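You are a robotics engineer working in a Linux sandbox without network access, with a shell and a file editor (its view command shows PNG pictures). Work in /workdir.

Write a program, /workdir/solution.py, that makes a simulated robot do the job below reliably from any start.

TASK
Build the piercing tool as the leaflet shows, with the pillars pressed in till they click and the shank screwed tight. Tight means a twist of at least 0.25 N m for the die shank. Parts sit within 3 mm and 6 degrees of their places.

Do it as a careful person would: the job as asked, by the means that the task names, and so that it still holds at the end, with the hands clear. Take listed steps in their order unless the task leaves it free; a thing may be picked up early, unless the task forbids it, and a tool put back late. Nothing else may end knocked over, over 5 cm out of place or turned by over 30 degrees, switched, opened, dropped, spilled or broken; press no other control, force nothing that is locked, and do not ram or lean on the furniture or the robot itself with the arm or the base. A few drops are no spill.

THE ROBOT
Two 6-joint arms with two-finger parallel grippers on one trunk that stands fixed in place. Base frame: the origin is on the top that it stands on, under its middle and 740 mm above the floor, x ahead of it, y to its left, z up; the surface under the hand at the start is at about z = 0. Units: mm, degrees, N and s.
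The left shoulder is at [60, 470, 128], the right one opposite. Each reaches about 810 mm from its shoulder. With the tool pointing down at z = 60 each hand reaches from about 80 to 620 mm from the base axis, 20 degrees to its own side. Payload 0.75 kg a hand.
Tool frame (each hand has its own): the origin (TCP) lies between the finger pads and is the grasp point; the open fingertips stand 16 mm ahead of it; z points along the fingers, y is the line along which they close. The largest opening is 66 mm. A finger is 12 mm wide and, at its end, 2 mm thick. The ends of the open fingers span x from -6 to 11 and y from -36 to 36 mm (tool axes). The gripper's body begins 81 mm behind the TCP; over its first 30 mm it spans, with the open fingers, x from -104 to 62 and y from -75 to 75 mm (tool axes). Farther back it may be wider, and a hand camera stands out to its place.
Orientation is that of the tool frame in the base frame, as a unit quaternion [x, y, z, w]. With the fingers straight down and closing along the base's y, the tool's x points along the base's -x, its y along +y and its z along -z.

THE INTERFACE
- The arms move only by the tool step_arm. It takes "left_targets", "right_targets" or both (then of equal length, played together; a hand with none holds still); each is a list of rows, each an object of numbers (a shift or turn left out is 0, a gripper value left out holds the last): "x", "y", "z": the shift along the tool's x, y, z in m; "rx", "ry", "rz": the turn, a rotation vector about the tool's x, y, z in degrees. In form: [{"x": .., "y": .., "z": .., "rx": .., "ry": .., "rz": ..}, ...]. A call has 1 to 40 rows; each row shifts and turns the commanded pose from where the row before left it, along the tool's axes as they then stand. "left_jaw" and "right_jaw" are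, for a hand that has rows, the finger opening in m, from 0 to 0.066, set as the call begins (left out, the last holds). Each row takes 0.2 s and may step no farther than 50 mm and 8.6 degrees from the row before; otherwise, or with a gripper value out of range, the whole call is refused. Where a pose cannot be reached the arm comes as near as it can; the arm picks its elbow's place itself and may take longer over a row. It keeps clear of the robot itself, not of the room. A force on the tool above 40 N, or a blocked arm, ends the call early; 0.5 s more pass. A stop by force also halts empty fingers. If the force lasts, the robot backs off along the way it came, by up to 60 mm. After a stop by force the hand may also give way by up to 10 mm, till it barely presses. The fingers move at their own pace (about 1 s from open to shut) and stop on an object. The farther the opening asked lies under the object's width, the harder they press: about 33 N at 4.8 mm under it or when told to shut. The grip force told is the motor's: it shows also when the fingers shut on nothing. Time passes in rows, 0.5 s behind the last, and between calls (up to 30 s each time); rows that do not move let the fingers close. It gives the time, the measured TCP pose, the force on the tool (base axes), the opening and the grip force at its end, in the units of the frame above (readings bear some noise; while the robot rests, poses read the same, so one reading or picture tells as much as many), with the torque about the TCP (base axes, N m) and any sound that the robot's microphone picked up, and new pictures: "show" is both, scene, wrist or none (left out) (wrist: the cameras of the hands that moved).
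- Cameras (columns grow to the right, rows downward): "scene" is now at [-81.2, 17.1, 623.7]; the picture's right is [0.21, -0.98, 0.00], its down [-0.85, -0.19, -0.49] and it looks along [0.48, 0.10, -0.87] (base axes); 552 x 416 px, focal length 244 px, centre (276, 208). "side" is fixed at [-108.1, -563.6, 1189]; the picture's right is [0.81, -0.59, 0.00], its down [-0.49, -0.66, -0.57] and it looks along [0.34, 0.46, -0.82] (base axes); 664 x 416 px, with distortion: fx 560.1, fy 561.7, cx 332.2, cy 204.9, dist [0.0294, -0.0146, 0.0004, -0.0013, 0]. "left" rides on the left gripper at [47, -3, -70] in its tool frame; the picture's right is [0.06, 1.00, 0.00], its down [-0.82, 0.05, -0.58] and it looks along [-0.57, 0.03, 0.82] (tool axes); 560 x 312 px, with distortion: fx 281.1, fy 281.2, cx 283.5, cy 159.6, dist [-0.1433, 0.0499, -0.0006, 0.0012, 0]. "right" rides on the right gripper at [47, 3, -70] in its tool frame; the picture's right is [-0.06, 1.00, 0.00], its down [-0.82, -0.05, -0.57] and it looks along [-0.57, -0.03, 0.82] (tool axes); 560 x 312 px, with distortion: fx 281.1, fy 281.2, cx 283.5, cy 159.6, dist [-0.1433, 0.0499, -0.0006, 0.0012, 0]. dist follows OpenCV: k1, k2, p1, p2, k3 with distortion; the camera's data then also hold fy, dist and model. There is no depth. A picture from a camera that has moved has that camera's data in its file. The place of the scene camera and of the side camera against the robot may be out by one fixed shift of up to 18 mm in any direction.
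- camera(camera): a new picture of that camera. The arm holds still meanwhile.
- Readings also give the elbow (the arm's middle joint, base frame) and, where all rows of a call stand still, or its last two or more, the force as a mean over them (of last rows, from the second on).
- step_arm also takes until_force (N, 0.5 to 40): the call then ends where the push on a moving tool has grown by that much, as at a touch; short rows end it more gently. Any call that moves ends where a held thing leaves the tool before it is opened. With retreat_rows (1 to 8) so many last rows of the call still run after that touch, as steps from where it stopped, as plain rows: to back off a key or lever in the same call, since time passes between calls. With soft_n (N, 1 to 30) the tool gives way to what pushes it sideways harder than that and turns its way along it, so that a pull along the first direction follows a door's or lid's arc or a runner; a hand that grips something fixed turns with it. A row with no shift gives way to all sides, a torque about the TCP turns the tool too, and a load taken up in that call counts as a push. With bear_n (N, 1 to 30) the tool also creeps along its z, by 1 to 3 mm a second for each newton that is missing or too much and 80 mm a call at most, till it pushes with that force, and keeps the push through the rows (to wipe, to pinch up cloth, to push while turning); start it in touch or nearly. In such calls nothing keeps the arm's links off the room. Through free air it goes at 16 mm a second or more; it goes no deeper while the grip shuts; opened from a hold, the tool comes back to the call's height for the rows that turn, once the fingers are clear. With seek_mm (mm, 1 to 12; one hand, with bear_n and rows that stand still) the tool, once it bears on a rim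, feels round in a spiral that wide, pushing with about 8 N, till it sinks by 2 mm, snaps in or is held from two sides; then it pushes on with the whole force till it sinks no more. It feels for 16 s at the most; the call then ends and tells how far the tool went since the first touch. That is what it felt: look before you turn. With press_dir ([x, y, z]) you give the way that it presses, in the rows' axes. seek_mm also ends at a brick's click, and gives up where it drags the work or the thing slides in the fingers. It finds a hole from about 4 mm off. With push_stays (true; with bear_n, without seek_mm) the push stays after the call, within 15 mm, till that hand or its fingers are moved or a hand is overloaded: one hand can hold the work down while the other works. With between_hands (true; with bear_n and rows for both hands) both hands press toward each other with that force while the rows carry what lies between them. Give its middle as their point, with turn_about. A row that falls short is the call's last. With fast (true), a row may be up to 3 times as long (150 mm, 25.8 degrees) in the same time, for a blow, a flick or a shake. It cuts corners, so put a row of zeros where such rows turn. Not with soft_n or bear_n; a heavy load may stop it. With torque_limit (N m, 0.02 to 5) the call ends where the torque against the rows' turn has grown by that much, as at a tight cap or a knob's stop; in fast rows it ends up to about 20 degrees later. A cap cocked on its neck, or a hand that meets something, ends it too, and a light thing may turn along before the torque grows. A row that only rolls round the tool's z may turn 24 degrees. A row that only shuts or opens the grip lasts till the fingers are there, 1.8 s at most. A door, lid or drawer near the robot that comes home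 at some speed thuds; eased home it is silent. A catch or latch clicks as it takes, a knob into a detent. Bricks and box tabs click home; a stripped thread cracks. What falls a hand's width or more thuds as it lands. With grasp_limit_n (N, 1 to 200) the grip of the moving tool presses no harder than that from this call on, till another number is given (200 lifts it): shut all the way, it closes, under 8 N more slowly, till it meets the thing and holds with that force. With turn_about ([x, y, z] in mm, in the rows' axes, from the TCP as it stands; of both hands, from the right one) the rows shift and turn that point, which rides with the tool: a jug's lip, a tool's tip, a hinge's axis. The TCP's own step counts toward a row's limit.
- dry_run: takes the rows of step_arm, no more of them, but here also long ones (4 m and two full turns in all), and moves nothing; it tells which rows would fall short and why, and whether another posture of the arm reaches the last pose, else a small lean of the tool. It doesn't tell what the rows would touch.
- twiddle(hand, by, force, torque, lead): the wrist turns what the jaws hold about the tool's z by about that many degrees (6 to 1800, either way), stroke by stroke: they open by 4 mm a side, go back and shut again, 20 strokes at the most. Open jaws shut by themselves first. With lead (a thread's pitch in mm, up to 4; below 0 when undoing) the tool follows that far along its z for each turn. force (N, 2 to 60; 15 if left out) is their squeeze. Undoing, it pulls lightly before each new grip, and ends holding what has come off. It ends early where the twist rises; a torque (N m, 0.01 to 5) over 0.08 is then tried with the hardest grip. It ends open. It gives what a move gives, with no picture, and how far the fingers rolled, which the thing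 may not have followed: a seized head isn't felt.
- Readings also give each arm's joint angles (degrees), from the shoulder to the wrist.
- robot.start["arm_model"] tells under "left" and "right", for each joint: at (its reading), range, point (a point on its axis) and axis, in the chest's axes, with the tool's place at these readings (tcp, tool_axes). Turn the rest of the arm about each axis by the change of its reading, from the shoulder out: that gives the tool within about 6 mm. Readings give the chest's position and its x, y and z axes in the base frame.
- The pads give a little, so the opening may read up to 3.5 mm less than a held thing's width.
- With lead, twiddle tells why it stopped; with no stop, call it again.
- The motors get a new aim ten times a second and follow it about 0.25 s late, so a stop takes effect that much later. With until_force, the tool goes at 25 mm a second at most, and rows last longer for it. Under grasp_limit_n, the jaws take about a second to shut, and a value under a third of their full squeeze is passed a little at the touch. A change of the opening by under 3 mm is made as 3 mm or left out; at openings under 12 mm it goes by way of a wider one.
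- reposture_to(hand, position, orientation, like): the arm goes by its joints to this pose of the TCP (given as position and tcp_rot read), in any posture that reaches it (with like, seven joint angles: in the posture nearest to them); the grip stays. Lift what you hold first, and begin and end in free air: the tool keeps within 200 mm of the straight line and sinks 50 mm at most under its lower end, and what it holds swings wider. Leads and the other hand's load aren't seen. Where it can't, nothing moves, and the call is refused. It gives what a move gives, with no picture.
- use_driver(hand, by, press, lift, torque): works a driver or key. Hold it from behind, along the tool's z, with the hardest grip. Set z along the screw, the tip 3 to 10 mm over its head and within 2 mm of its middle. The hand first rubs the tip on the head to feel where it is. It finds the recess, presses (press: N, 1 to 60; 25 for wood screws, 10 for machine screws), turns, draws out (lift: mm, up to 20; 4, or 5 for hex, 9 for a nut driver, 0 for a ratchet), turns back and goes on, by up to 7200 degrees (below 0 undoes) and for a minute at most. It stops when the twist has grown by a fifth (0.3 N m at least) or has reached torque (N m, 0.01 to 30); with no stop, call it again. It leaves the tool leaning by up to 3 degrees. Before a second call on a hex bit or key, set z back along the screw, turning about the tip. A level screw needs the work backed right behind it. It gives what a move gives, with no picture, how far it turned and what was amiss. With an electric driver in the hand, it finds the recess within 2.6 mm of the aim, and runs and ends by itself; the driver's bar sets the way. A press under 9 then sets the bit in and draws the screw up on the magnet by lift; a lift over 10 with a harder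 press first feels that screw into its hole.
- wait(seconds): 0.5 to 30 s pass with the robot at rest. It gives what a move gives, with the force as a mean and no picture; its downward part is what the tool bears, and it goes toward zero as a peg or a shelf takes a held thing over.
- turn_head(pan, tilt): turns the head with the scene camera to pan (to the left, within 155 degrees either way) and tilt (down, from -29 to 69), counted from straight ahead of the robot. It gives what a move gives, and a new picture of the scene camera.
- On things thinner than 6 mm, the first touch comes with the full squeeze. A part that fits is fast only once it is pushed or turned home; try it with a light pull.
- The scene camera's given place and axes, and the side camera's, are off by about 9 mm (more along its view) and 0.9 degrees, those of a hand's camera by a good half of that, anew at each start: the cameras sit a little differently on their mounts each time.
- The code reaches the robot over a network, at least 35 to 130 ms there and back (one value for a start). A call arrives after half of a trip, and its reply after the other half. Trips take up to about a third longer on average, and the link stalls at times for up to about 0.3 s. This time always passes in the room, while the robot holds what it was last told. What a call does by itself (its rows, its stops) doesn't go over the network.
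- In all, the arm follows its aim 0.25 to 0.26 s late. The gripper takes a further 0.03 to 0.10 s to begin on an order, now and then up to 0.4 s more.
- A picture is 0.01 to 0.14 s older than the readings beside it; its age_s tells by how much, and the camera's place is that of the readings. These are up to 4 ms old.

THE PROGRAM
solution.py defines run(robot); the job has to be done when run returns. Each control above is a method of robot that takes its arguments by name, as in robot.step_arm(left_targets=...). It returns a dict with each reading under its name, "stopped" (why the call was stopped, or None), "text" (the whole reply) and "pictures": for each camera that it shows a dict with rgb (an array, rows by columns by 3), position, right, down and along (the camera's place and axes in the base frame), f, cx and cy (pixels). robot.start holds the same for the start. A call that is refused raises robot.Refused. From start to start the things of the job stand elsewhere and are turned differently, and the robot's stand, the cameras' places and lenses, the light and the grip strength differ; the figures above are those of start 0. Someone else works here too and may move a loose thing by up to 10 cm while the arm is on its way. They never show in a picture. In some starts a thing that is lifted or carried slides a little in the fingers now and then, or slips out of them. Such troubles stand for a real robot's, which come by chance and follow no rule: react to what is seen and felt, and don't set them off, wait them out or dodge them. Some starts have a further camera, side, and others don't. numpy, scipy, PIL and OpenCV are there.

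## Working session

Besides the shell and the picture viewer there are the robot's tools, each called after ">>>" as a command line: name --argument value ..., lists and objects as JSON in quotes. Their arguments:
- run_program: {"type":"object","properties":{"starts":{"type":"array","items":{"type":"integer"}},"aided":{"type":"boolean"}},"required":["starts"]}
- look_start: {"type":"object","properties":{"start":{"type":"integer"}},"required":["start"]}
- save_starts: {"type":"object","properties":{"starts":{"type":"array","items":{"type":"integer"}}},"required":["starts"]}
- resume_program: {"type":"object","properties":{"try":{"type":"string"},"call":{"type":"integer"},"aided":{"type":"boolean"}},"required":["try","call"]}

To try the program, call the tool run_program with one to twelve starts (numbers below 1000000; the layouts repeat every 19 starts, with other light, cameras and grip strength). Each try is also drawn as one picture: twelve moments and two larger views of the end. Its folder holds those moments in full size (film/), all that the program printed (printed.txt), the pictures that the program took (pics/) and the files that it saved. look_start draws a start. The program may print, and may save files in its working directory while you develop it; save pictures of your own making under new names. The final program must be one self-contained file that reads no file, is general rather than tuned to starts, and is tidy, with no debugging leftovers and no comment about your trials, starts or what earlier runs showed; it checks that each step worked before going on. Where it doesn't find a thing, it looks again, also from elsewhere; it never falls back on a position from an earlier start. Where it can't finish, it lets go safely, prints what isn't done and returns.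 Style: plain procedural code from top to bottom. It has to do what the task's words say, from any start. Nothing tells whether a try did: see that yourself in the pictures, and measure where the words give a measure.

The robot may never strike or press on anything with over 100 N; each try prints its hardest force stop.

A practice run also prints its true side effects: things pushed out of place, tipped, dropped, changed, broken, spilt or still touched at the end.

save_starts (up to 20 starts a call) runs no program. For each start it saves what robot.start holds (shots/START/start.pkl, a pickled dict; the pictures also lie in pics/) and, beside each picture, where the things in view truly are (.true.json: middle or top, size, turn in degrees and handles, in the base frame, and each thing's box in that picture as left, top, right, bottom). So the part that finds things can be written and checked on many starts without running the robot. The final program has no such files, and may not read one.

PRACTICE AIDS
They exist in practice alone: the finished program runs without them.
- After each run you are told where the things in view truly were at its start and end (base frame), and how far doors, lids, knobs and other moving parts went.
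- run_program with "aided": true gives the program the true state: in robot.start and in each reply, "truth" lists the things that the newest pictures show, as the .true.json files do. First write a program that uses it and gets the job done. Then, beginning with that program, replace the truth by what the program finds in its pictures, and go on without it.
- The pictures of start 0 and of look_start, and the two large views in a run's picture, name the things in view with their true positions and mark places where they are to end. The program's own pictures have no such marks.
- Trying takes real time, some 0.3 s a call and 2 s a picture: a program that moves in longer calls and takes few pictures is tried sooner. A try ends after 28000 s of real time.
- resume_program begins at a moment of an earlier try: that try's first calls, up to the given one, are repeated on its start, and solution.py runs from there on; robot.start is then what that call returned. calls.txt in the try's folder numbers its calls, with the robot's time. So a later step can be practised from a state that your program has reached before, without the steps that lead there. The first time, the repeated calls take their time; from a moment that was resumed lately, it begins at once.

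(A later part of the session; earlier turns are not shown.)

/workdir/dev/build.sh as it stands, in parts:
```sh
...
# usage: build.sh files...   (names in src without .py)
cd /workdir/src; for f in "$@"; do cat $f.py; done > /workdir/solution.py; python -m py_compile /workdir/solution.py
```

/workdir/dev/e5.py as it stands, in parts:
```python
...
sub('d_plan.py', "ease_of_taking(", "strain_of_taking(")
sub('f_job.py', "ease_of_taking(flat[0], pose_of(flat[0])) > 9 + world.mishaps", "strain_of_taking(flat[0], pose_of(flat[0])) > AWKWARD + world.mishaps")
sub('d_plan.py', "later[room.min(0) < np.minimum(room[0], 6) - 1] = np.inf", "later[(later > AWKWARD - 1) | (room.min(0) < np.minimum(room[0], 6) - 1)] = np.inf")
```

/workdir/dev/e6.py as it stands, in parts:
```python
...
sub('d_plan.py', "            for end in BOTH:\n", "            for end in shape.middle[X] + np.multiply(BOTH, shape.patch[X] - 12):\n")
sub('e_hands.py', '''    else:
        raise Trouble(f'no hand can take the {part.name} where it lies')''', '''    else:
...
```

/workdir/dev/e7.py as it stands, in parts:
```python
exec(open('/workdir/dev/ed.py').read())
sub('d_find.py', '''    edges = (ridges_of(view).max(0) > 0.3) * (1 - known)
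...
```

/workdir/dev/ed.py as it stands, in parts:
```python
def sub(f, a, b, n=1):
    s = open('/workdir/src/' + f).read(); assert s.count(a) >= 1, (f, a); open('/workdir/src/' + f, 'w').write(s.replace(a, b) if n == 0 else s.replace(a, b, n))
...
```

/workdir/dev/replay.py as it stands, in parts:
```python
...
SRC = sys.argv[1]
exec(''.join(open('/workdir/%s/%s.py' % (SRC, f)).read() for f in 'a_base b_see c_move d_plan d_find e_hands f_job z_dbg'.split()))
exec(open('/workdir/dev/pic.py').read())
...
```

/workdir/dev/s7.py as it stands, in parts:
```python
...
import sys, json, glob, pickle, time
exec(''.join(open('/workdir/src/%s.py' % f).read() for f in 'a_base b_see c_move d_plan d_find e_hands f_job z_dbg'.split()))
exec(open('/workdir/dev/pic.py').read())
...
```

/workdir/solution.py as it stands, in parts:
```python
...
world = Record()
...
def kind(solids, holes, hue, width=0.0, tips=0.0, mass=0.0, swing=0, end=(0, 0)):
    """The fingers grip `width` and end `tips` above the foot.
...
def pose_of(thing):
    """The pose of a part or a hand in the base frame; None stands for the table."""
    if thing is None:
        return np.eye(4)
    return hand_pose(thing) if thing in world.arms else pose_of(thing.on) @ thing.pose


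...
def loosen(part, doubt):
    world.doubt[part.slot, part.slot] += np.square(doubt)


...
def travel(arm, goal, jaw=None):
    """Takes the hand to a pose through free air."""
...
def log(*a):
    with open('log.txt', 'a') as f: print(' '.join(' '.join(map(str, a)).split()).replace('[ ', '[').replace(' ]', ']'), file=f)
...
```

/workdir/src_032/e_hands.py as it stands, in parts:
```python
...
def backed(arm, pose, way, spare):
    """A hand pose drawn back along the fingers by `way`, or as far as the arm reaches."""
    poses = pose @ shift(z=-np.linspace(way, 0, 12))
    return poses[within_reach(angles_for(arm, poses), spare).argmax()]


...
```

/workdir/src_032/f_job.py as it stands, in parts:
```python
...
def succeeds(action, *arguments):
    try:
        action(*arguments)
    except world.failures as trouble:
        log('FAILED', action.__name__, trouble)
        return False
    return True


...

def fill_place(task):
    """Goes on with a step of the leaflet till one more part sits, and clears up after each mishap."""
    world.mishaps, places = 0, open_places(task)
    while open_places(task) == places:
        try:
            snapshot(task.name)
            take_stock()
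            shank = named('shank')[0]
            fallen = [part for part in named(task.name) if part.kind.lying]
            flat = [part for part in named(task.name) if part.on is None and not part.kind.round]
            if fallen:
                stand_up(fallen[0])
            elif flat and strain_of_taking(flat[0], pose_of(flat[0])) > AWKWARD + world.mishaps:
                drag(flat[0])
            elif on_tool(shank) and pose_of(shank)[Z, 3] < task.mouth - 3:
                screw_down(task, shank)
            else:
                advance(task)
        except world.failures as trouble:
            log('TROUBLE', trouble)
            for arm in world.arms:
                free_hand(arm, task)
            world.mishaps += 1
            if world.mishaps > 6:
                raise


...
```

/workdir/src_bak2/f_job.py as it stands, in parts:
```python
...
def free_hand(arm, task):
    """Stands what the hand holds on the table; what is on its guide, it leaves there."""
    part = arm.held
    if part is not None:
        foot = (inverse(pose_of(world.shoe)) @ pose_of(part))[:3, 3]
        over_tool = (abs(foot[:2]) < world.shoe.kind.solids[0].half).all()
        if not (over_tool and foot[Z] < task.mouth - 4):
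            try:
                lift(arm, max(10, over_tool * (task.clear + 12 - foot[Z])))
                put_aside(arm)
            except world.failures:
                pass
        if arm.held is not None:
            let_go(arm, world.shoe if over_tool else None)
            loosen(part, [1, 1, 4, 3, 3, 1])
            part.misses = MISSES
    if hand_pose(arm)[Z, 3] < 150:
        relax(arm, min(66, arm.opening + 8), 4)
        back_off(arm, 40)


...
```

```bash
cd /workdir; cat src/d_plan.py src/d_find.py
```

```text
# ---------------------------------------------------------------- keeping clear

def grid(xs, ys, zs):
    return np.stack(np.meshgrid(xs, ys, zs), -1).reshape(-1, 3).astype(float)


def finger_points():
    """Points on one finger, from its inner face."""
    points = []
    for z in (15.5, 12, 8, 4, 0, -6, -13, -21, -30, -40, -52, -66):
        back = 15.5 - z
        xs = np.linspace(-1.4 - 0.36 * back, 8.4 + 0.2 * back, 3 + int(back > 6) + int(back > 30))
        points.append(grid(xs, np.linspace(0, 2.3 + 0.44 * back, 2 + int(back > 30)), [z]))
    return np.vstack(points)


CELL, LEVEL, LEVELS = 3.0, 15.0, 16
TABLE = np.stack(np.meshgrid(np.arange(0, 690, CELL), np.arange(-660, 661, CELL), [0]), -1)[:, :, 0]
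HEAD_POST = kind([rod(45, 0, 60), rod(28, 60, 300)], [], DULL)
ARM_FOOT = kind([rod(70, 0, 180)], [], DULL)
FINGER = finger_points()
BODY = np.vstack([grid(np.linspace(-35, 35, 6), np.linspace(-75, 75, 11), [-81]),
                  grid(np.linspace(-104, -48, 5), np.linspace(-32, 32, 5), [-81]),
                  grid([44, 62], [-14, 0, 14], [-81, -62]),
                  grid([-110, 62], [-32, 32], [-115, -150]),
                  grid([-35, 35], [-75, 75], [-115]),
                  grid([-45, 45], [-45, 45], [-170, -220])])


def surface_of(shape):
    points = []
    for solid in shape.solids:
        for z in np.linspace(solid.low, solid.high, 2 + int((solid.high - solid.low) / 20)):
            if solid.round:
                points.append(ring(0, 0, solid.radius, z, 10)[:, :3])
            else:
                points.append(grid(*(np.linspace(-h, h, 2 + int(h / 6)) for h in solid.half), [z]))
    return carry(shape.frame, np.vstack(points))


def hand_points(arm, opening):
    """Points on the hand and on what it holds, and the extra room that each needs."""
    points = [BODY] + [on_finger(FINGER, side, opening) for side in BOTH]
    if arm is not None and arm.held is not None:
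        points.append(carry(arm.held.pose, surface_of(arm.held.kind)))
    points = np.vstack(points)
    return points, np.where(np.arange(len(points)) < len(BODY), 5.0, 0.0)


def obstacles(without=None):
    robot = [(HEAD_POST, shift(-5, 0))] + [(ARM_FOOT, shift(*arm.shoulder[:2, 3])) for arm in world.arms]
    return robot + [(part.kind, pose_of(part)) for part in placed_parts()
                    if part.on not in world.arms and part is not without]


def from_clutter(points):
    if world.room is None:
        return np.inf
    cells = np.round((points - TABLE[0, 0]) / [CELL, CELL, LEVEL]).astype(int)
    cells = np.clip(cells[..., ::-1], 0, np.array(world.room.shape) - 1)
    return world.room[cells[..., 0], cells[..., 1], cells[..., 2]]


def clearance(poses, points, pads, things, table=0.0):
    """For each pose, the least distance of its points to the things, the clutter and the table."""
    at = carry(poses, points)
    room = np.minimum(at[..., Z] - table, from_clutter(at))
    for shape, pose in things:
        middle = carry(pose, [(0, 0, shape.height / 2)])[0]
        near = length(poses[..., :3, 3] - middle) < np.hypot(shape.radius, shape.height / 2) + 230
        if not near.any():
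            continue
        local = carry(inverse(pose @ shape.frame), at[near])
        for solid in shape.solids:
            if solid.round:
                aside = np.hypot(local[..., X], local[..., Y]) - solid.radius
            else:
                x, y = abs(local[..., X]) - solid.half[X], abs(local[..., Y]) - solid.half[Y]
                aside = np.hypot(np.maximum(x, 0), np.maximum(y, 0)) + np.minimum(np.maximum(x, y), 0)
            above = np.maximum(solid.low - local[..., Z], local[..., Z] - solid.high)
            gap = np.hypot(np.maximum(aside, 0), np.maximum(above, 0)) + np.minimum(np.maximum(aside, above), 0)
            room[near] = np.minimum(room[near], gap)
    return (room - pads).min(-1)


# ---------------------------------------------------------------- choosing a grip

TILTS, ODD_TILTS = (0, 8, 16, 24, 32), (40, 48)
HEAVY = 1.13   # kg m on the shoulder, which stalls at not much more
YAWS = np.arange(0, 360, 15.0)
DETOUR, AWKWARD = 3.0, 9.0


def grip_pose(tips, tilt, yaw):
    """The hand's pose on a part, its lowest corner `tips` above the foot."""
    angle = np.radians(tilt)
    height = tips + 4.5 * np.cos(angle) + 4.9 * abs(np.sin(angle))
    return about(Z, yaw) @ shift(z=height) @ about(Y, 180 - tilt) @ shift(*-GRIP_POINT)


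def yaws_of(shape):
    return YAWS if shape.round else YAWS[::12]


def strain(arm, poses, load, opening, rise, back, things):
    """How awkward each hand pose is, with room to rise and to back off; inf if it cannot be."""
    cost = np.full(len(poses), np.inf)
    stages = np.array([shift(z=rise * share) @ poses for share in (0, 0.3, 0.65, 1)]
                      + [poses @ shift(z=-back * share) for share in (0.3, 1)])
    angles = angles_for(arm, stages)
    able = within_reach(angles, 3).all(0)
    if able.any():
        points, pads = hand_points(None, opening)
        room = clearance(stages[:, able], points, pads, things).min(0)
        angles = angles[:, able]
        cost[able] = (np.where(room > 0.8, 3 / np.maximum(room, 0.8), np.inf)
                      + np.square(np.maximum(0, 34 - angles[..., 2].min(0)) / 7)
                      + np.square(np.maximum(0, angles[..., 2].max(0) - 125) / 12)
                      + np.square(np.maximum(0, weights(angles[0], load)[:, 1] - HEAVY) / 0.05)
                      + np.square(np.maximum(0, 16 - guard_room(angles[0])) / 6)
                      + np.square(angles[0, :, 5] / 130) + np.square(angles[0, :, 3] / 50))
    return cost


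def strains(part, pose, yaws, tips, opening, rise, back):
    """For each arm and tilt, the strain of each yaw of a grip on the part at a pose.

    After a mishap odder grips come into question too, and chance has a say among them all.
    """
    things, tilts = obstacles(part), TILTS + ODD_TILTS * (world.mishaps > 0)
    return {(arm, tilt): world.mishaps * world.random.random()
            + strain(arm, pose @ grip_pose(tips, tilt, yaws), part.kind.mass, opening, rise, back, things)
            for arm in world.arms for tilt in tilts}


def ways_to_take(part, pose, rise):
    """For each arm and tilt, the least strain of taking the part, and the yaw for it."""
    shape, yaws = part.kind, yaws_of(part.kind)
    table = strains(part, pose, yaws, shape.tips, min(66, shape.width + 14), rise, shape.height - shape.tips + 12)
    return {way: (costs.min(), yaws[costs.argmin()], 0) for way, costs in table.items()}


def out_of_sight(part, arm, pose, grips):
    """For each grip, whether something else hides the part's foot from the hand's camera."""
    eyes = (pose @ grips @ arm.camera)[:, :3, 3]
    return np.any([hidden_by(shape, carry(inverse(place), eyes), (inverse(place) @ pose)[:3, 3], 3)
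                   for shape, place in obstacles(part)], 0)


def ways_to_fit(part, pose, rise):
    """Likewise for fitting it in plain sight, with room to twist it to and fro if that can be had."""
    shape, yaws, ways = part.kind, yaws_of(part.kind), {}
    for (arm, tilt), costs in strains(part, pose, yaws, shape.tips, shape.width + 6, rise, 25).items():
        costs += 3 * out_of_sight(part, arm, shift(z=rise - 6) @ pose, grip_pose(shape.tips, tilt, yaws))
        options = []
        for swing in range(0, shape.swing + 1, 15):
            spans = np.mean([np.roll(costs, -step) for step in range(1 + swing // 15)], 0)
            options.append((spans.min() + (shape.swing - swing) / 5, yaws[spans.argmin()], swing))
        ways[arm, tilt] = min(options)
    return ways


def best_move(part, taking, giving, toll):
    """The best way to take a part and put it elsewhere; `toll` weighs the hand's tilt."""
    costs = {way: taking[way][0] + giving[way][0] + toll * (way[1] / 16) ** 2 for way in taking}
    arm, tilt = way = min(costs, key=costs.get)
    (_, yaw, _), (_, new_yaw, swing) = taking[way], giving[way]
    return Record(part=part, arm=arm, grip=grip_pose(part.kind.tips, tilt, yaw), turn=new_yaw - yaw,
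                  swing=swing, cost=costs[way])


def free_places(part):
    """Places on the table with room for a part, those that both arms reach best first."""
    places = shift(*grid(np.arange(70, 430, 20), np.arange(-240, 241, 20), [0]).T)
    if not part.kind.round:
        places = np.vstack([places @ about(Z, yaw) for yaw in (0, 45, 90, 135)])
    room = clearance(places, surface_of(part.kind), 0, obstacles(part), table=-40)
    far = np.max([length(places[:, :2, 3] - arm.shoulder[:2, 3]) for arm in world.arms], 0)
    order = np.argsort(far - 3 * room)
    chosen = []
    for place in places[order][room[order] > 14]:
        if len(chosen) < 8 and all(length(place[:2, 3] - other[:2, 3]) > 35 for other in chosen):
            chosen.append(place)
    return chosen


def plan_move(part, lift, spot, rise):
    """The move that takes a part to its spot, or first to where the other hand gets it better."""
    taking = ways_to_take(part, pose_of(part), lift)
    giving = ways_to_fit(part, pose_of(spot), rise)
    best = best_move(part, taking, giving, 1)
    best.spot, best.total = spot, best.cost
    ideal = min(way[0] + (tilt / 16) ** 2 for (_, tilt), way in giving.items())
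    if best.cost > ideal + DETOUR + 1:
        for place in free_places(part):
            there = ways_to_take(part, place, 15)
            move = best_move(part, taking, there, 0.3)
            move.spot = Record(on=None, pose=place)
            move.total = DETOUR + 0.3 * move.cost + best_move(part, there, giving, 1).cost
            if move.total < best.total:
                best = move
    return best


def strain_of_taking(part, pose):
    return min(way[0] for way in ways_to_take(part, pose, 15).values())


def plan_drag(part):
    """The arm, the grip by one end and the goal with which a flat part is best slid into the open."""
    shape, things = part.kind, obstacles(part)
    ways = np.array([way * about(Z, yaw)[:2, X] for way in (30, 60) for yaw in YAWS[::2]])
    paths = np.array([shift(*share * ways.T) @ pose_of(part) for share in (0, 0.3, 0.65, 1)])
    room = clearance(paths, surface_of(shape), 0, things, table=-40)
    later = np.array([strain_of_taking(part, pose) for pose in paths[-1]])
    later[(later > AWKWARD - 1) | (room.min(0) < np.minimum(room[0], 6) - 1)] = np.inf
    options = []
    for arm in world.arms:
        for tilt in TILTS + ODD_TILTS:
            for end in shape.middle[X] + np.multiply(BOTH, shape.patch[X] - 12):
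                for grip in shift(x=end) @ grip_pose(shape.tips, tilt, yaws_of(shape)):
                    costs = np.max([strain(arm, at @ grip, 0, shape.width + 14, 0, 25, things) for at in paths], 0)
                    costs += later + (tilt / 24) ** 2
                    options.append((costs.min(), arm, grip, paths[-1, costs.argmin()]))
    best = min(options, key=lambda option: option[0])
    if best[0] == np.inf:
        raise Trouble(f'no hand can get at the {part.name}')
    return best[1:]


def can_stand(arm, pose):
    """Whether the hand has room to look from a pose. Clutter may have thin rods that the map lacks."""
    return (within_reach(angles_for(arm, pose), 6)
            and (pose[Z, 3] > 150 or from_clutter(pose[:3, 3] * [1, 1, 0]) > 50)
            and clearance(pose[None], *hand_points(arm, 66), obstacles())[0] > 15)


def view_pose(arm, point, turn):
    """A free pose from which the hand's camera sees a point at a slant, or None."""
    for ahead in (45, 70, 100, 130):
        for tilt in (8, 20, 32):
            pose = over(arm, *point, tilt, turn) @ shift(x=0.84 * ahead + 12, z=-ahead)
            if can_stand(arm, pose):
                return pose
    return None


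# ---------------------------------------------------------------- finding the parts

LEAFLET_SLOPE, MAPPED = 0.35, 500
STANDS = [(340, 130), (210, 170), (130, 240), (90, 330), (210, 340), (350, 300), (170, 470), (370, 470)]


def hues(view):
    light = np.log(view.image)
    return light[..., [0, 2]] - light[..., [1]]


def table_hue(shots):
    """The commonest hue in these pictures."""
    found = np.vstack([hues(shot.view)[shot.view.free > 0][::20] for shot in shots])
    hue = np.median(found, 0)
    for spread in (0.15, 0.08, 0.04):
        hue = found[length(found - hue) < spread].mean(0)
    return hue


def recall(shot):
    """Puts the arm's model back to the moment of a picture. Returns the camera's pose."""
    shot.arm.angles = shot.angles
    forget_local_error(shot.arm)
    return hand_pose(shot.arm) @ shot.arm.camera


def outlines(view, camera, margin):
    """The pixels that the known parts cover, with a margin in pixels."""
    mask = np.zeros_like(view.free)
    for part in placed_parts():
        points = carry(inverse(camera) @ pose_of(part), surface_of(part.kind))
        if points[:, Z].min() > 20:
            cv2.fillConvexPoly(mask, cv2.convexHull(project(view, points).round().astype(np.int32)), 1)
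    return cv2.dilate(mask, np.ones((2 * margin + 1,) * 2, np.uint8))


def from_above(view, camera, image, z):
    """A one-channel image laid out on the table's cells as if all of it lay at that height."""
    points = carry(inverse(camera) @ shift(z=z), TABLE)
    pixels = project(view, points)
    return sample(image, pixels) * (in_sight(view, pixels) & (length(points[..., :2]) < 1.5 * points[..., Z]))


def stencil(half, yaw):
    """Weighs a turned rectangle, or a disc, against the band around it."""
    reach = np.arange(-int(length(half) / CELL) - 6, int(length(half) / CELL) + 7) * CELL
    points = np.stack(np.meshgrid(reach, reach), -1) @ about(Z, yaw)[:2, :2]
    outside = length(points) - half[0] if len(half) == 1 else (abs(points) - half).max(-1)
    inner, band = outside <= 0, (outside > 6) & (outside < 15)
    return (inner / inner.sum() - band / band.sum()).astype(np.float32)


def strange_edges(view, camera):
    """The pixels on and between sharp edges that lie on known parts and do not belong to them."""
    known = traced(view, [(part.kind, inverse(camera) @ pose_of(part)) for part in placed_parts()], 7)
    inside = cv2.erode(outlines(view, camera, 0), np.ones((5, 5), np.uint8))
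    ridges = ridges_of(view).max(0)
    edges = (ridges > 0.45) * (ridges > cv2.GaussianBlur(ridges, (0, 0), 4) + 0.08) * inside * (1 - known)
    return cv2.morphologyEx(edges, cv2.MORPH_CLOSE, cv2.getStructuringElement(cv2.MORPH_ELLIPSE, (21, 21)))


def sightings(shot, shape, near, floor):
    """Places where a patch has about the part's outline: on the table, or on a flat part as its `floor`.

    Against the table the part shows by its hue, against other parts by its edges.
    """
    camera, view = recall(shot), shot.view
    like = np.clip(1.3 - 1.3 * length(hues(view) - shot.arm.table_hue - shape.hue) / length(shape.hue), 0, 1)
    like = np.where(outlines(view, camera, 2), 0 if floor is None else strange_edges(view, camera), like)
    places = TABLE + [0, 0, 0 if floor is None else pose_of(floor)[Z, 3] + floor.kind.middle[Z]]
    patch = from_above(view, camera, like.astype(np.float32), places[0, 0, Z] + shape.middle[Z])
    yaws = [0] if shape.round else range(0, 180, 9)
    scores = np.array([cv2.filter2D(patch, -1, stencil(shape.patch, yaw)) for yaw in yaws])
    best = scores.max(0)
    if near is not None:
        best[length(places - near) > 150] = 0
    if floor is not None:
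        best[(abs(carry(inverse(pose_of(floor)), places)[..., :2]) > floor.kind.patch + CELL).any(-1)] = 0
    peaks = np.argwhere((best > 0.2) & (best == cv2.dilate(best, np.ones((11, 11), np.uint8))))
    return [Record(strength=best[i, j], shot=shot, shape=shape, place=places[i, j],
                   yaw=yaws[scores[:, i, j].argmax()], score=0.0) for i, j in peaks]


def beliefs():
    return (world.doubt.copy(), [(arm.errors.copy(), arm.last_look) for arm in world.arms],
            [(part.kind, part.pose) for part in world.parts])


def believe(doubt, arms, parts):
    world.doubt = doubt.copy()
    for arm, (errors, last_look) in zip(world.arms, arms):
        arm.errors, arm.last_look = errors.copy(), last_look
    for part, (shape, pose) in zip(world.parts, parts):
        part.kind, part.pose = shape, pose


def matches(part, shots):
    """Matches the part in each picture. Returns the fits of those that show it."""
    fits = []
    for shot in shots:
        recall(shot)
        match(shot.arm, shot.view, [part])
        fits += [part.fit] * (part.fit is not None)
    return fits


def agreement(fits):
    return sum(fit.share * fit.count for fit in fits) / (sum(fit.count for fit in fits) + 15)


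def try_place(part, sighting, stance, shots):
    """Supposes that the part is where one picture shows a patch. Returns how well all bear it out.

    `stance` turns the part on that patch; if it also raises it, the part rests on something else.
    """
    part.kind, first, propped = sighting.shape, sighting.shot, stance[Z, 3] > 0
    pose = shift(*sighting.place) @ about(Z, sighting.yaw) @ stance @ shift(x=-part.kind.middle[X])
    eye = (inverse(pose) @ recall(first))[:3, 3]
    lay(part, pose, 4)
    part.pose = pose
    loosen(part, [100, 100, 8 if propped else sighting.place[Z] > 0, 6 * propped * (not part.kind.lying), 6 * propped, 0])
    slope = slope_of(part) - adjoint(inverse(pose) @ hand_pose(first.arm)) @ slope_of(first.arm)
    slope = np.linalg.svd(eye[None])[2][1:] @ slope[:3]
    learn(slope, slope @ world.doubt @ slope.T, np.zeros(2), (9 if propped else 4) ** 2 * np.eye(2))
    fits = matches(part, [first])
    if not (is_good(part.fit) and part.fit.share > 0.5):
        return 0.0 if part.fit is None else min(part.fit.share, 0.5) / 2
    fits += matches(part, [shot for shot in shots if shot is not first])
    score = agreement(fits)
    if part.last_seen is not None:
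        room = clearance(pose_of(part)[None], surface_of(part.kind), 0, obstacles(part))[0]
        score -= 0.15 * (from_clutter(pose_of(part)[:3, 3]) < CELL) + 0.3 * (room < -4) + 0.03 * propped
    return score if sum(map(is_good, fits)) > 1 else min(score, 0.5)


def postures(part):
    """A part rests upright at first; one that has gone missing may lie on its side."""
    fallen = part.name in FALLEN and part.last_seen is not None
    return [KINDS[part.name]] + ([FALLEN[part.name]] if fallen else [])


def stances(part, sighting, propped):
    """How a part may be turned on a patch, flat or `propped`; of the upright ones only the rack's ends differ."""
    shape = sighting.shape
    if shape.lying:
        turns = range(0, 360, 180 if shape.patch[X] > 2 * shape.patch[Y] else 45)
    elif part.last_seen is not None:
        turns = [180 * (about(Z, sighting.yaw)[:3, X] @ part.last_seen[:3, X] < 0)]
    else:
        turns = [0, 180] if part is world.rack else [0]
    if not propped:
        return about(Z, turns)
    axes = () if shape.round else (Y,) if shape.lying else (X, Y)
    slants = [shift(z=18)] + [shift(z=12) @ about(axis, side * 16) for axis in axes for side in BOTH]
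    return [about(Z, turn) @ slant for turn in turns for slant in slants]


def weigh(part, sighting, shots, propped):
    """Notes how well the pictures bear out a sighting at best, and what would follow from it."""
    before = beliefs()
    for stance in stances(part, sighting, propped):
        score = try_place(part, sighting, stance, shots)
        if score > sighting.score:
            sighting.score, sighting.beliefs = score, beliefs()
        believe(*before)
    take_in(world.reply)


def could_be_at(part, place):
    """A part that has gone missing is sought where the table is known to be free."""
    return part.last_seen is None or from_clutter(place) > 0


def weigh_all(part, shots, near, floors):
    """Weighs the sightings on these floors, the strongest first, and returns them."""
    seen = [one for shape in postures(part) for shot in shots for floor in floors
            for one in sightings(shot, shape, near, floor) if could_be_at(part, one.place)]
    tried = []
    for one in sorted(seen, key=lambda one: -one.strength):
        again = sum(other.shape is one.shape and length(one.place - other.place) < 15 for other in tried)
        elsewhere = any(other.score > 0.65 and length(one.place - other.place) > 25 for other in tried)
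        if len(tried) < 120 and again < 3 and not elsewhere:
            tried.append(one)
            weigh(part, one, shots, False)
    return tried


def candidates(part, shots, near=None):
    """The sightings that may be the part, the likeliest first. A lost one may rest on another."""
    tried = weigh_all(part, shots, near, [None])
    if part.last_seen is not None and all(one.score < 0.6 for one in tried):
        tried += weigh_all(part, shots, near, [other for other in placed_parts() if not KINDS[other.name].round])
    if part.last_seen is not None and all(one.score < 0.6 for one in tried):
        for one in sorted(tried, key=lambda one: length(one.place - part.last_seen[:3, 3]) / 400 - one.score)[:6]:
            weigh(part, one, shots, True)
    return sorted(tried, key=lambda one: -one.score)


def find(part, shots, near=None):
    """Gives the part the place that the pictures bear out best, if any is good enough."""
    for best in candidates(part, shots, near)[:1]:
        if best.score > 0.55:
            believe(*best.beliefs)


def map_clutter(shots):
    """Maps how far each point is from whatever else stands on the table.

    Space is empty where a camera sees the bare table through it. What is tall and wide is
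    a leaflet, which leans back; the rest is taken to be no higher than a hand is wide.
    Beyond the shoulders, away from the parts, what has not been seen counts as taken.
    """
    seen = np.zeros(TABLE.shape[:2], bool)
    empty = np.zeros((LEVELS,) + seen.shape, bool)
    heights = LEVEL * np.arange(LEVELS)[:, None, None]
    for shot in shots:
        camera, view = recall(shot), shot.view
        bare = (length(hues(view) - shot.arm.table_hue) < 0.085).astype(np.uint8)
        bare = cv2.morphologyEx(bare, cv2.MORPH_OPEN, np.ones((7, 7), np.uint8))
        seen |= from_above(view, camera, 1 - outlines(view, camera, 10), 0) > 0
        for level in range(LEVELS):
            empty[level] |= from_above(view, camera, bare, level * LEVEL) > 0
    inside = abs(TABLE[..., Y]) < MAPPED
    away = np.all([length(TABLE - pose_of(part)[:3, 3]) > 150 for part in placed_parts()], 0)
    ground = ndimage.binary_opening(np.where(inside, seen, away) & ~empty[0], iterations=2)
    solid = np.logical_and.accumulate(ground & ~empty)
    leaflets = ndimage.binary_opening(solid[-1] & inside & (TABLE[..., X] > 300), np.ones((15, 8)))
    leaflets = ndimage.binary_closing(np.logical_or.accumulate(leaflets, 1), np.ones((35, 1)))
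    solid[1:] |= solid[:-1].copy()
    solid = solid & (heights <= 90) & ~leaflets | (CELL * np.cumsum(leaflets, 1) > LEAFLET_SLOPE * heights)
    solid[0, 0, 0] = True
    world.room = ndimage.distance_transform_edt(~solid, sampling=(LEVEL, CELL, CELL)).astype(np.float32)
    take_in(world.reply)


def visit(arm, pose):
    """Takes a picture from a pose. Returns None if the hand cannot get there."""
    make_room(arm)
    if pose is None or not can_stand(arm, pose):
        return None
    try:
        travel(arm, pose, 66)
    except Trouble:
        return None
    return Record(arm=arm, view=look(arm), angles=arm.angles)


def nearer_arm(point):
    return min(world.arms, key=lambda arm: length(point[:2] - arm.shoulder[:2, 3]))


def locate(part, shots):
    """Finds a part in closer pictures of whatever looks like it in these."""
    looked = []
    for one in candidates(part, shots):
        if part.pose is None and len(looked) < 4 and all(length(one.place - other) > 25 for other in looked):
            looked.append(one.place)
            arm, closer = nearer_arm(one.place), [one.shot]
            for turn in (35, -35, 0, 70, -70):
                if len(closer) < 4:
                    shot = visit(arm, view_pose(arm, one.place + [0, 0, 15 + one.shape.middle[Z]], turn))
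                    closer += [shot] if shot else []
            find(part, closer, one.place)


def survey(height, turn, near=None):
    """Pictures of the whole table, or those three that show most of what is round a point."""
    stands = [(arm, over(arm, x, y * arm.side, height, -12, turn)) for arm in world.arms for x, y in STANDS]
    if near is not None:
        ranks = np.argsort([length(carry(pose, [(-50, 0, 0)])[0, :2] - near[:2]) for _, pose in stands])
        stands = [stands[number] for number in sorted(ranks[:3])]
    return [shot for shot in (visit(*stand) for stand in stands) if shot]


def missing_parts():
    return [part for part in world.parts if part.pose is None]


def search():
    """Finds every part whose place is not known: round its last place, then all over the table."""
    for part in missing_parts():
        if part.last_seen is not None:
            locate(part, survey(200, 0, part.last_seen[:3, 3]))
    for height, turn in ((220, 0), (190, 20), (160, -20)):
        if missing_parts():
            shots = survey(height, turn)
            if world.room is None:
                for arm in world.arms:
                    arm.table_hue = table_hue([shot for shot in shots if shot.arm is arm])
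                for part in missing_parts():
                    find(part, shots)
                map_clutter(shots)
            for part in missing_parts():
                locate(part, shots)
                if part.pose is not None and part.last_seen is None:
                    map_clutter(shots)
    if missing_parts():
        raise Trouble(f'the {missing_parts()[0].name} is nowhere to be seen')
```

```bash
cd /workdir; python - <<'EOF'
exec(open('dev/ed.py').read())
sub('f_job.py', """            log('TROUBLE', trouble)
""", """            log('TROUBLE', trouble)
            print(f'While fitting a {task.name}: {trouble}.')
""")
sub('f_job.py', """                fill_place(task)
    except""", """                fill_place(task)
        print('The piercing tool is built.')
    except""")
EOF
cat > dev/final.py <<'EOF'
import re, py_compile
text = ''.join(open('/workdir/src/%s.py' % n).read() for n in 'a_base b_see c_move d_plan d_find e_hands f_job'.split())
text = re.sub(r'(?m)^ *(log|snapshot)\(.*\n', '', text)
text = text.replace("""    except world.failures as trouble:
        return False""", """    except world.failures:
        return False""")
text = re.sub(r'\n{2,}(?=# -{20})', '\n\n\n', text)
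open('/workdir/solution.py', 'w').write(text)
py_compile.compile('/workdir/solution.py', doraise=True)
EOF
python dev/final.py; wc solution.py; grep -nE "\blog\(|snapshot|truth|DBG|open\(|pickle|print\(" solution.py; python -m pyflakes solution.py 2>&1 | head; awk 'length > 120' solution.py | wc -l
python - <<'EOF'
import ast, re
src = open('/workdir/solution.py').read()
t = ast.parse(src)
names = [n.name for n in t.body if isinstance(n, (ast.FunctionDef, ast.ClassDef))]
for n in t.body:
    if isinstance(n, ast.Assign):
        for x in n.targets:
            names += [e.id for e in ast.walk(x) if isinstance(e, ast.Name)]
used = [e.id for e in ast.walk(t) if isinstance(e, ast.Name) and isinstance(e.ctx, ast.Load)]
print('unused globals', [n for n in names if n not in used])
for f in t.body:
    if isinstance(f, ast.FunctionDef):
        st = {e.id for e in ast.walk(f) if isinstance(e, ast.Name) and isinstance(e.ctx, ast.Store)} | {a.arg for a in f.args.args}
        ld = {e.id for e in ast.walk(f) if isinstance(e, ast.Name) and isinstance(e.ctx, ast.Load)}
        if st - ld - {'_'}: print(f.name, st - ld)
import builtins
alld = set(names) | set(dir(builtins)) | {'cv2', 'np', 'ndimage', 'Rotation'}
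for f in t.body:
    if isinstance(f, ast.FunctionDef):
        st = {e.id for e in ast.walk(f) if isinstance(e, ast.Name) and isinstance(e.ctx, ast.Store)} | {a.arg for x in ast.walk(f) if isinstance(x, ast.arguments) for a in x.args + [x.vararg, x.kwarg] if a} | {e.name for e in ast.walk(f) if isinstance(e, ast.ExceptHandler)}
        ld = {e.id for e in ast.walk(f) if isinstance(e, ast.Name) and isinstance(e.ctx, ast.Load)}
        if ld - st - alld: print('undefined in', f.name, ld - st - alld)
attrs_set = set(re.findall(r'(\w+)=', src)); attrs_read = set(e.attr for e in ast.walk(t) if isinstance(e, ast.Attribute) and isinstance(e.ctx, ast.Load))
for c in ast.walk(t):
    if isinstance(c, ast.Call) and getattr(c.func, 'id', '') == 'Record':
        u = [k.arg for k in c.keywords if k.arg and k.arg not in attrs_read]
        if u: print('record fields never read', u)
EOF
```

```text
 2241 12707 97978 solution.py
141:# Hues are log(red / green) and log(blue / green), counted from the table's.
557:        light = np.log(view.image)
642:    light = cv2.GaussianBlur(np.log(view.image.mean(2)), (0, 0), 2)
1222:    light = np.log(view.image)
2210:            print(f'While fitting a {task.name}: {trouble}.')
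2233:        print('The piercing tool is built.')
2236:        print(f'Stopped because {trouble}. Not fitted: {", ".join(left)}.')
2241:            print(f'Not parked: {trouble}.')
python3.13: No module named pyflakes
2
unused globals ['run']
```

```bash
cd /workdir; awk 'length > 120 {print FILENAME": "FNR": "$0}' solution.py; tail -75 solution.py
```

```text
solution.py: 1336:     loosen(part, [100, 100, 8 if propped else sighting.place[Z] > 0, 6 * propped * (not part.kind.lying), 6 * propped, 0])
solution.py: 1579:         travel(arm, backed(arm, pose_of(part) @ grip, shape.height - shape.tips + gap, 2), min(66, shape.width + spread))

def free_hand(arm, task):
    """Stands what the hand holds on the table; what is on its guide, it leaves there."""
    part = arm.held
    if part is not None:
        foot = (inverse(pose_of(world.shoe)) @ pose_of(part))[:3, 3]
        over_tool = (abs(foot[:2]) < world.shoe.kind.solids[0].half).all()
        level = lean(pose_of(part)) < 30
        if not (over_tool and foot[Z] < task.mouth - 4):
            if level:
                succeeds(lift, arm, max(10, over_tool * (task.clear + 12 - foot[Z])))
            for _ in range(2):
                if arm.held is not None:
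                    succeeds(put_aside, arm)
        if arm.held is not None:
            let_go(arm, world.shoe if over_tool else None)
            loosen(part, [1, 1, 4, 3, 3, 1])
            part.misses = MISSES
            if not level:
                forget(part)
    if hand_pose(arm)[Z, 3] < 150:
        relax(arm, min(66, arm.opening + 8), 4)
        succeeds(back_off, arm, 40)


def fill_place(task):
    """Goes on with a step of the leaflet till one more part sits, and clears up after each mishap."""
    world.mishaps, places = 0, open_places(task)
    while open_places(task) == places:
        try:
            take_stock()
            shank = named('shank')[0]
            fallen = [part for part in named(task.name) if part.kind.lying]
            flat = [part for part in named(task.name) if part.on is None and not part.kind.round]
            if fallen:
                stand_up(fallen[0])
            elif flat and strain_of_taking(flat[0], pose_of(flat[0])) > AWKWARD + world.mishaps:
                drag(flat[0])
            elif on_tool(shank) and pose_of(shank)[Z, 3] < task.mouth - 3:
                screw_down(task, shank)
            else:
                advance(task)
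        except world.failures as trouble:
            print(f'While fitting a {task.name}: {trouble}.')
            for arm in world.arms:
                free_hand(arm, task)
            world.mishaps += 1
            if world.mishaps > 6:
                raise


def get_ready():
    for arm in world.arms:
        arm.camera = find_fingers(arm, world.robot.start['pictures'][arm.name])
        take_aim(arm)
    for arm in world.arms:
        park(arm)


def run(robot):
    set_up(robot)
    try:
        get_ready()
        for task in STEPS:
            while open_places(task):
                fill_place(task)
        print('The piercing tool is built.')
    except world.failures as trouble:
        left = [task.name for task in STEPS if open_places(task)]
        print(f'Stopped because {trouble}. Not fitted: {", ".join(left)}.')
    for arm in world.arms:
        try:
            park(arm)
        except world.failures as trouble:
            print(f'Not parked: {trouble}.')
```

```bash
cd /workdir; python - <<'EOF'
exec(open('dev/ed.py').read())
sub('d_find.py', """    loosen(part, [100, 100, 8 if propped else sighting.place[Z] > 0, 6 * propped * (not part.kind.lying), 6 * propped, 0])
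""", """    height, slant = 8 if propped else sighting.place[Z] > 0, 6 * propped
    loosen(part, [100, 100, height, slant * (not part.kind.lying), slant, 0])
""")
sub('e_hands.py', """        travel(arm, backed(arm, pose_of(part) @ grip, shape.height - shape.tips + gap, 2), min(66, shape.width + spread))
""", """        above = backed(arm, pose_of(part) @ grip, shape.height - shape.tips + gap, 2)
        travel(arm, above, min(66, shape.width + spread))
""")
EOF
python dev/final.py; cp -r src src_033; cp solution.py dev/final_033.py; md5sum solution.py
```

```text
53fc7ecaf6f38629d0b766a6da53e682  solution.py
```

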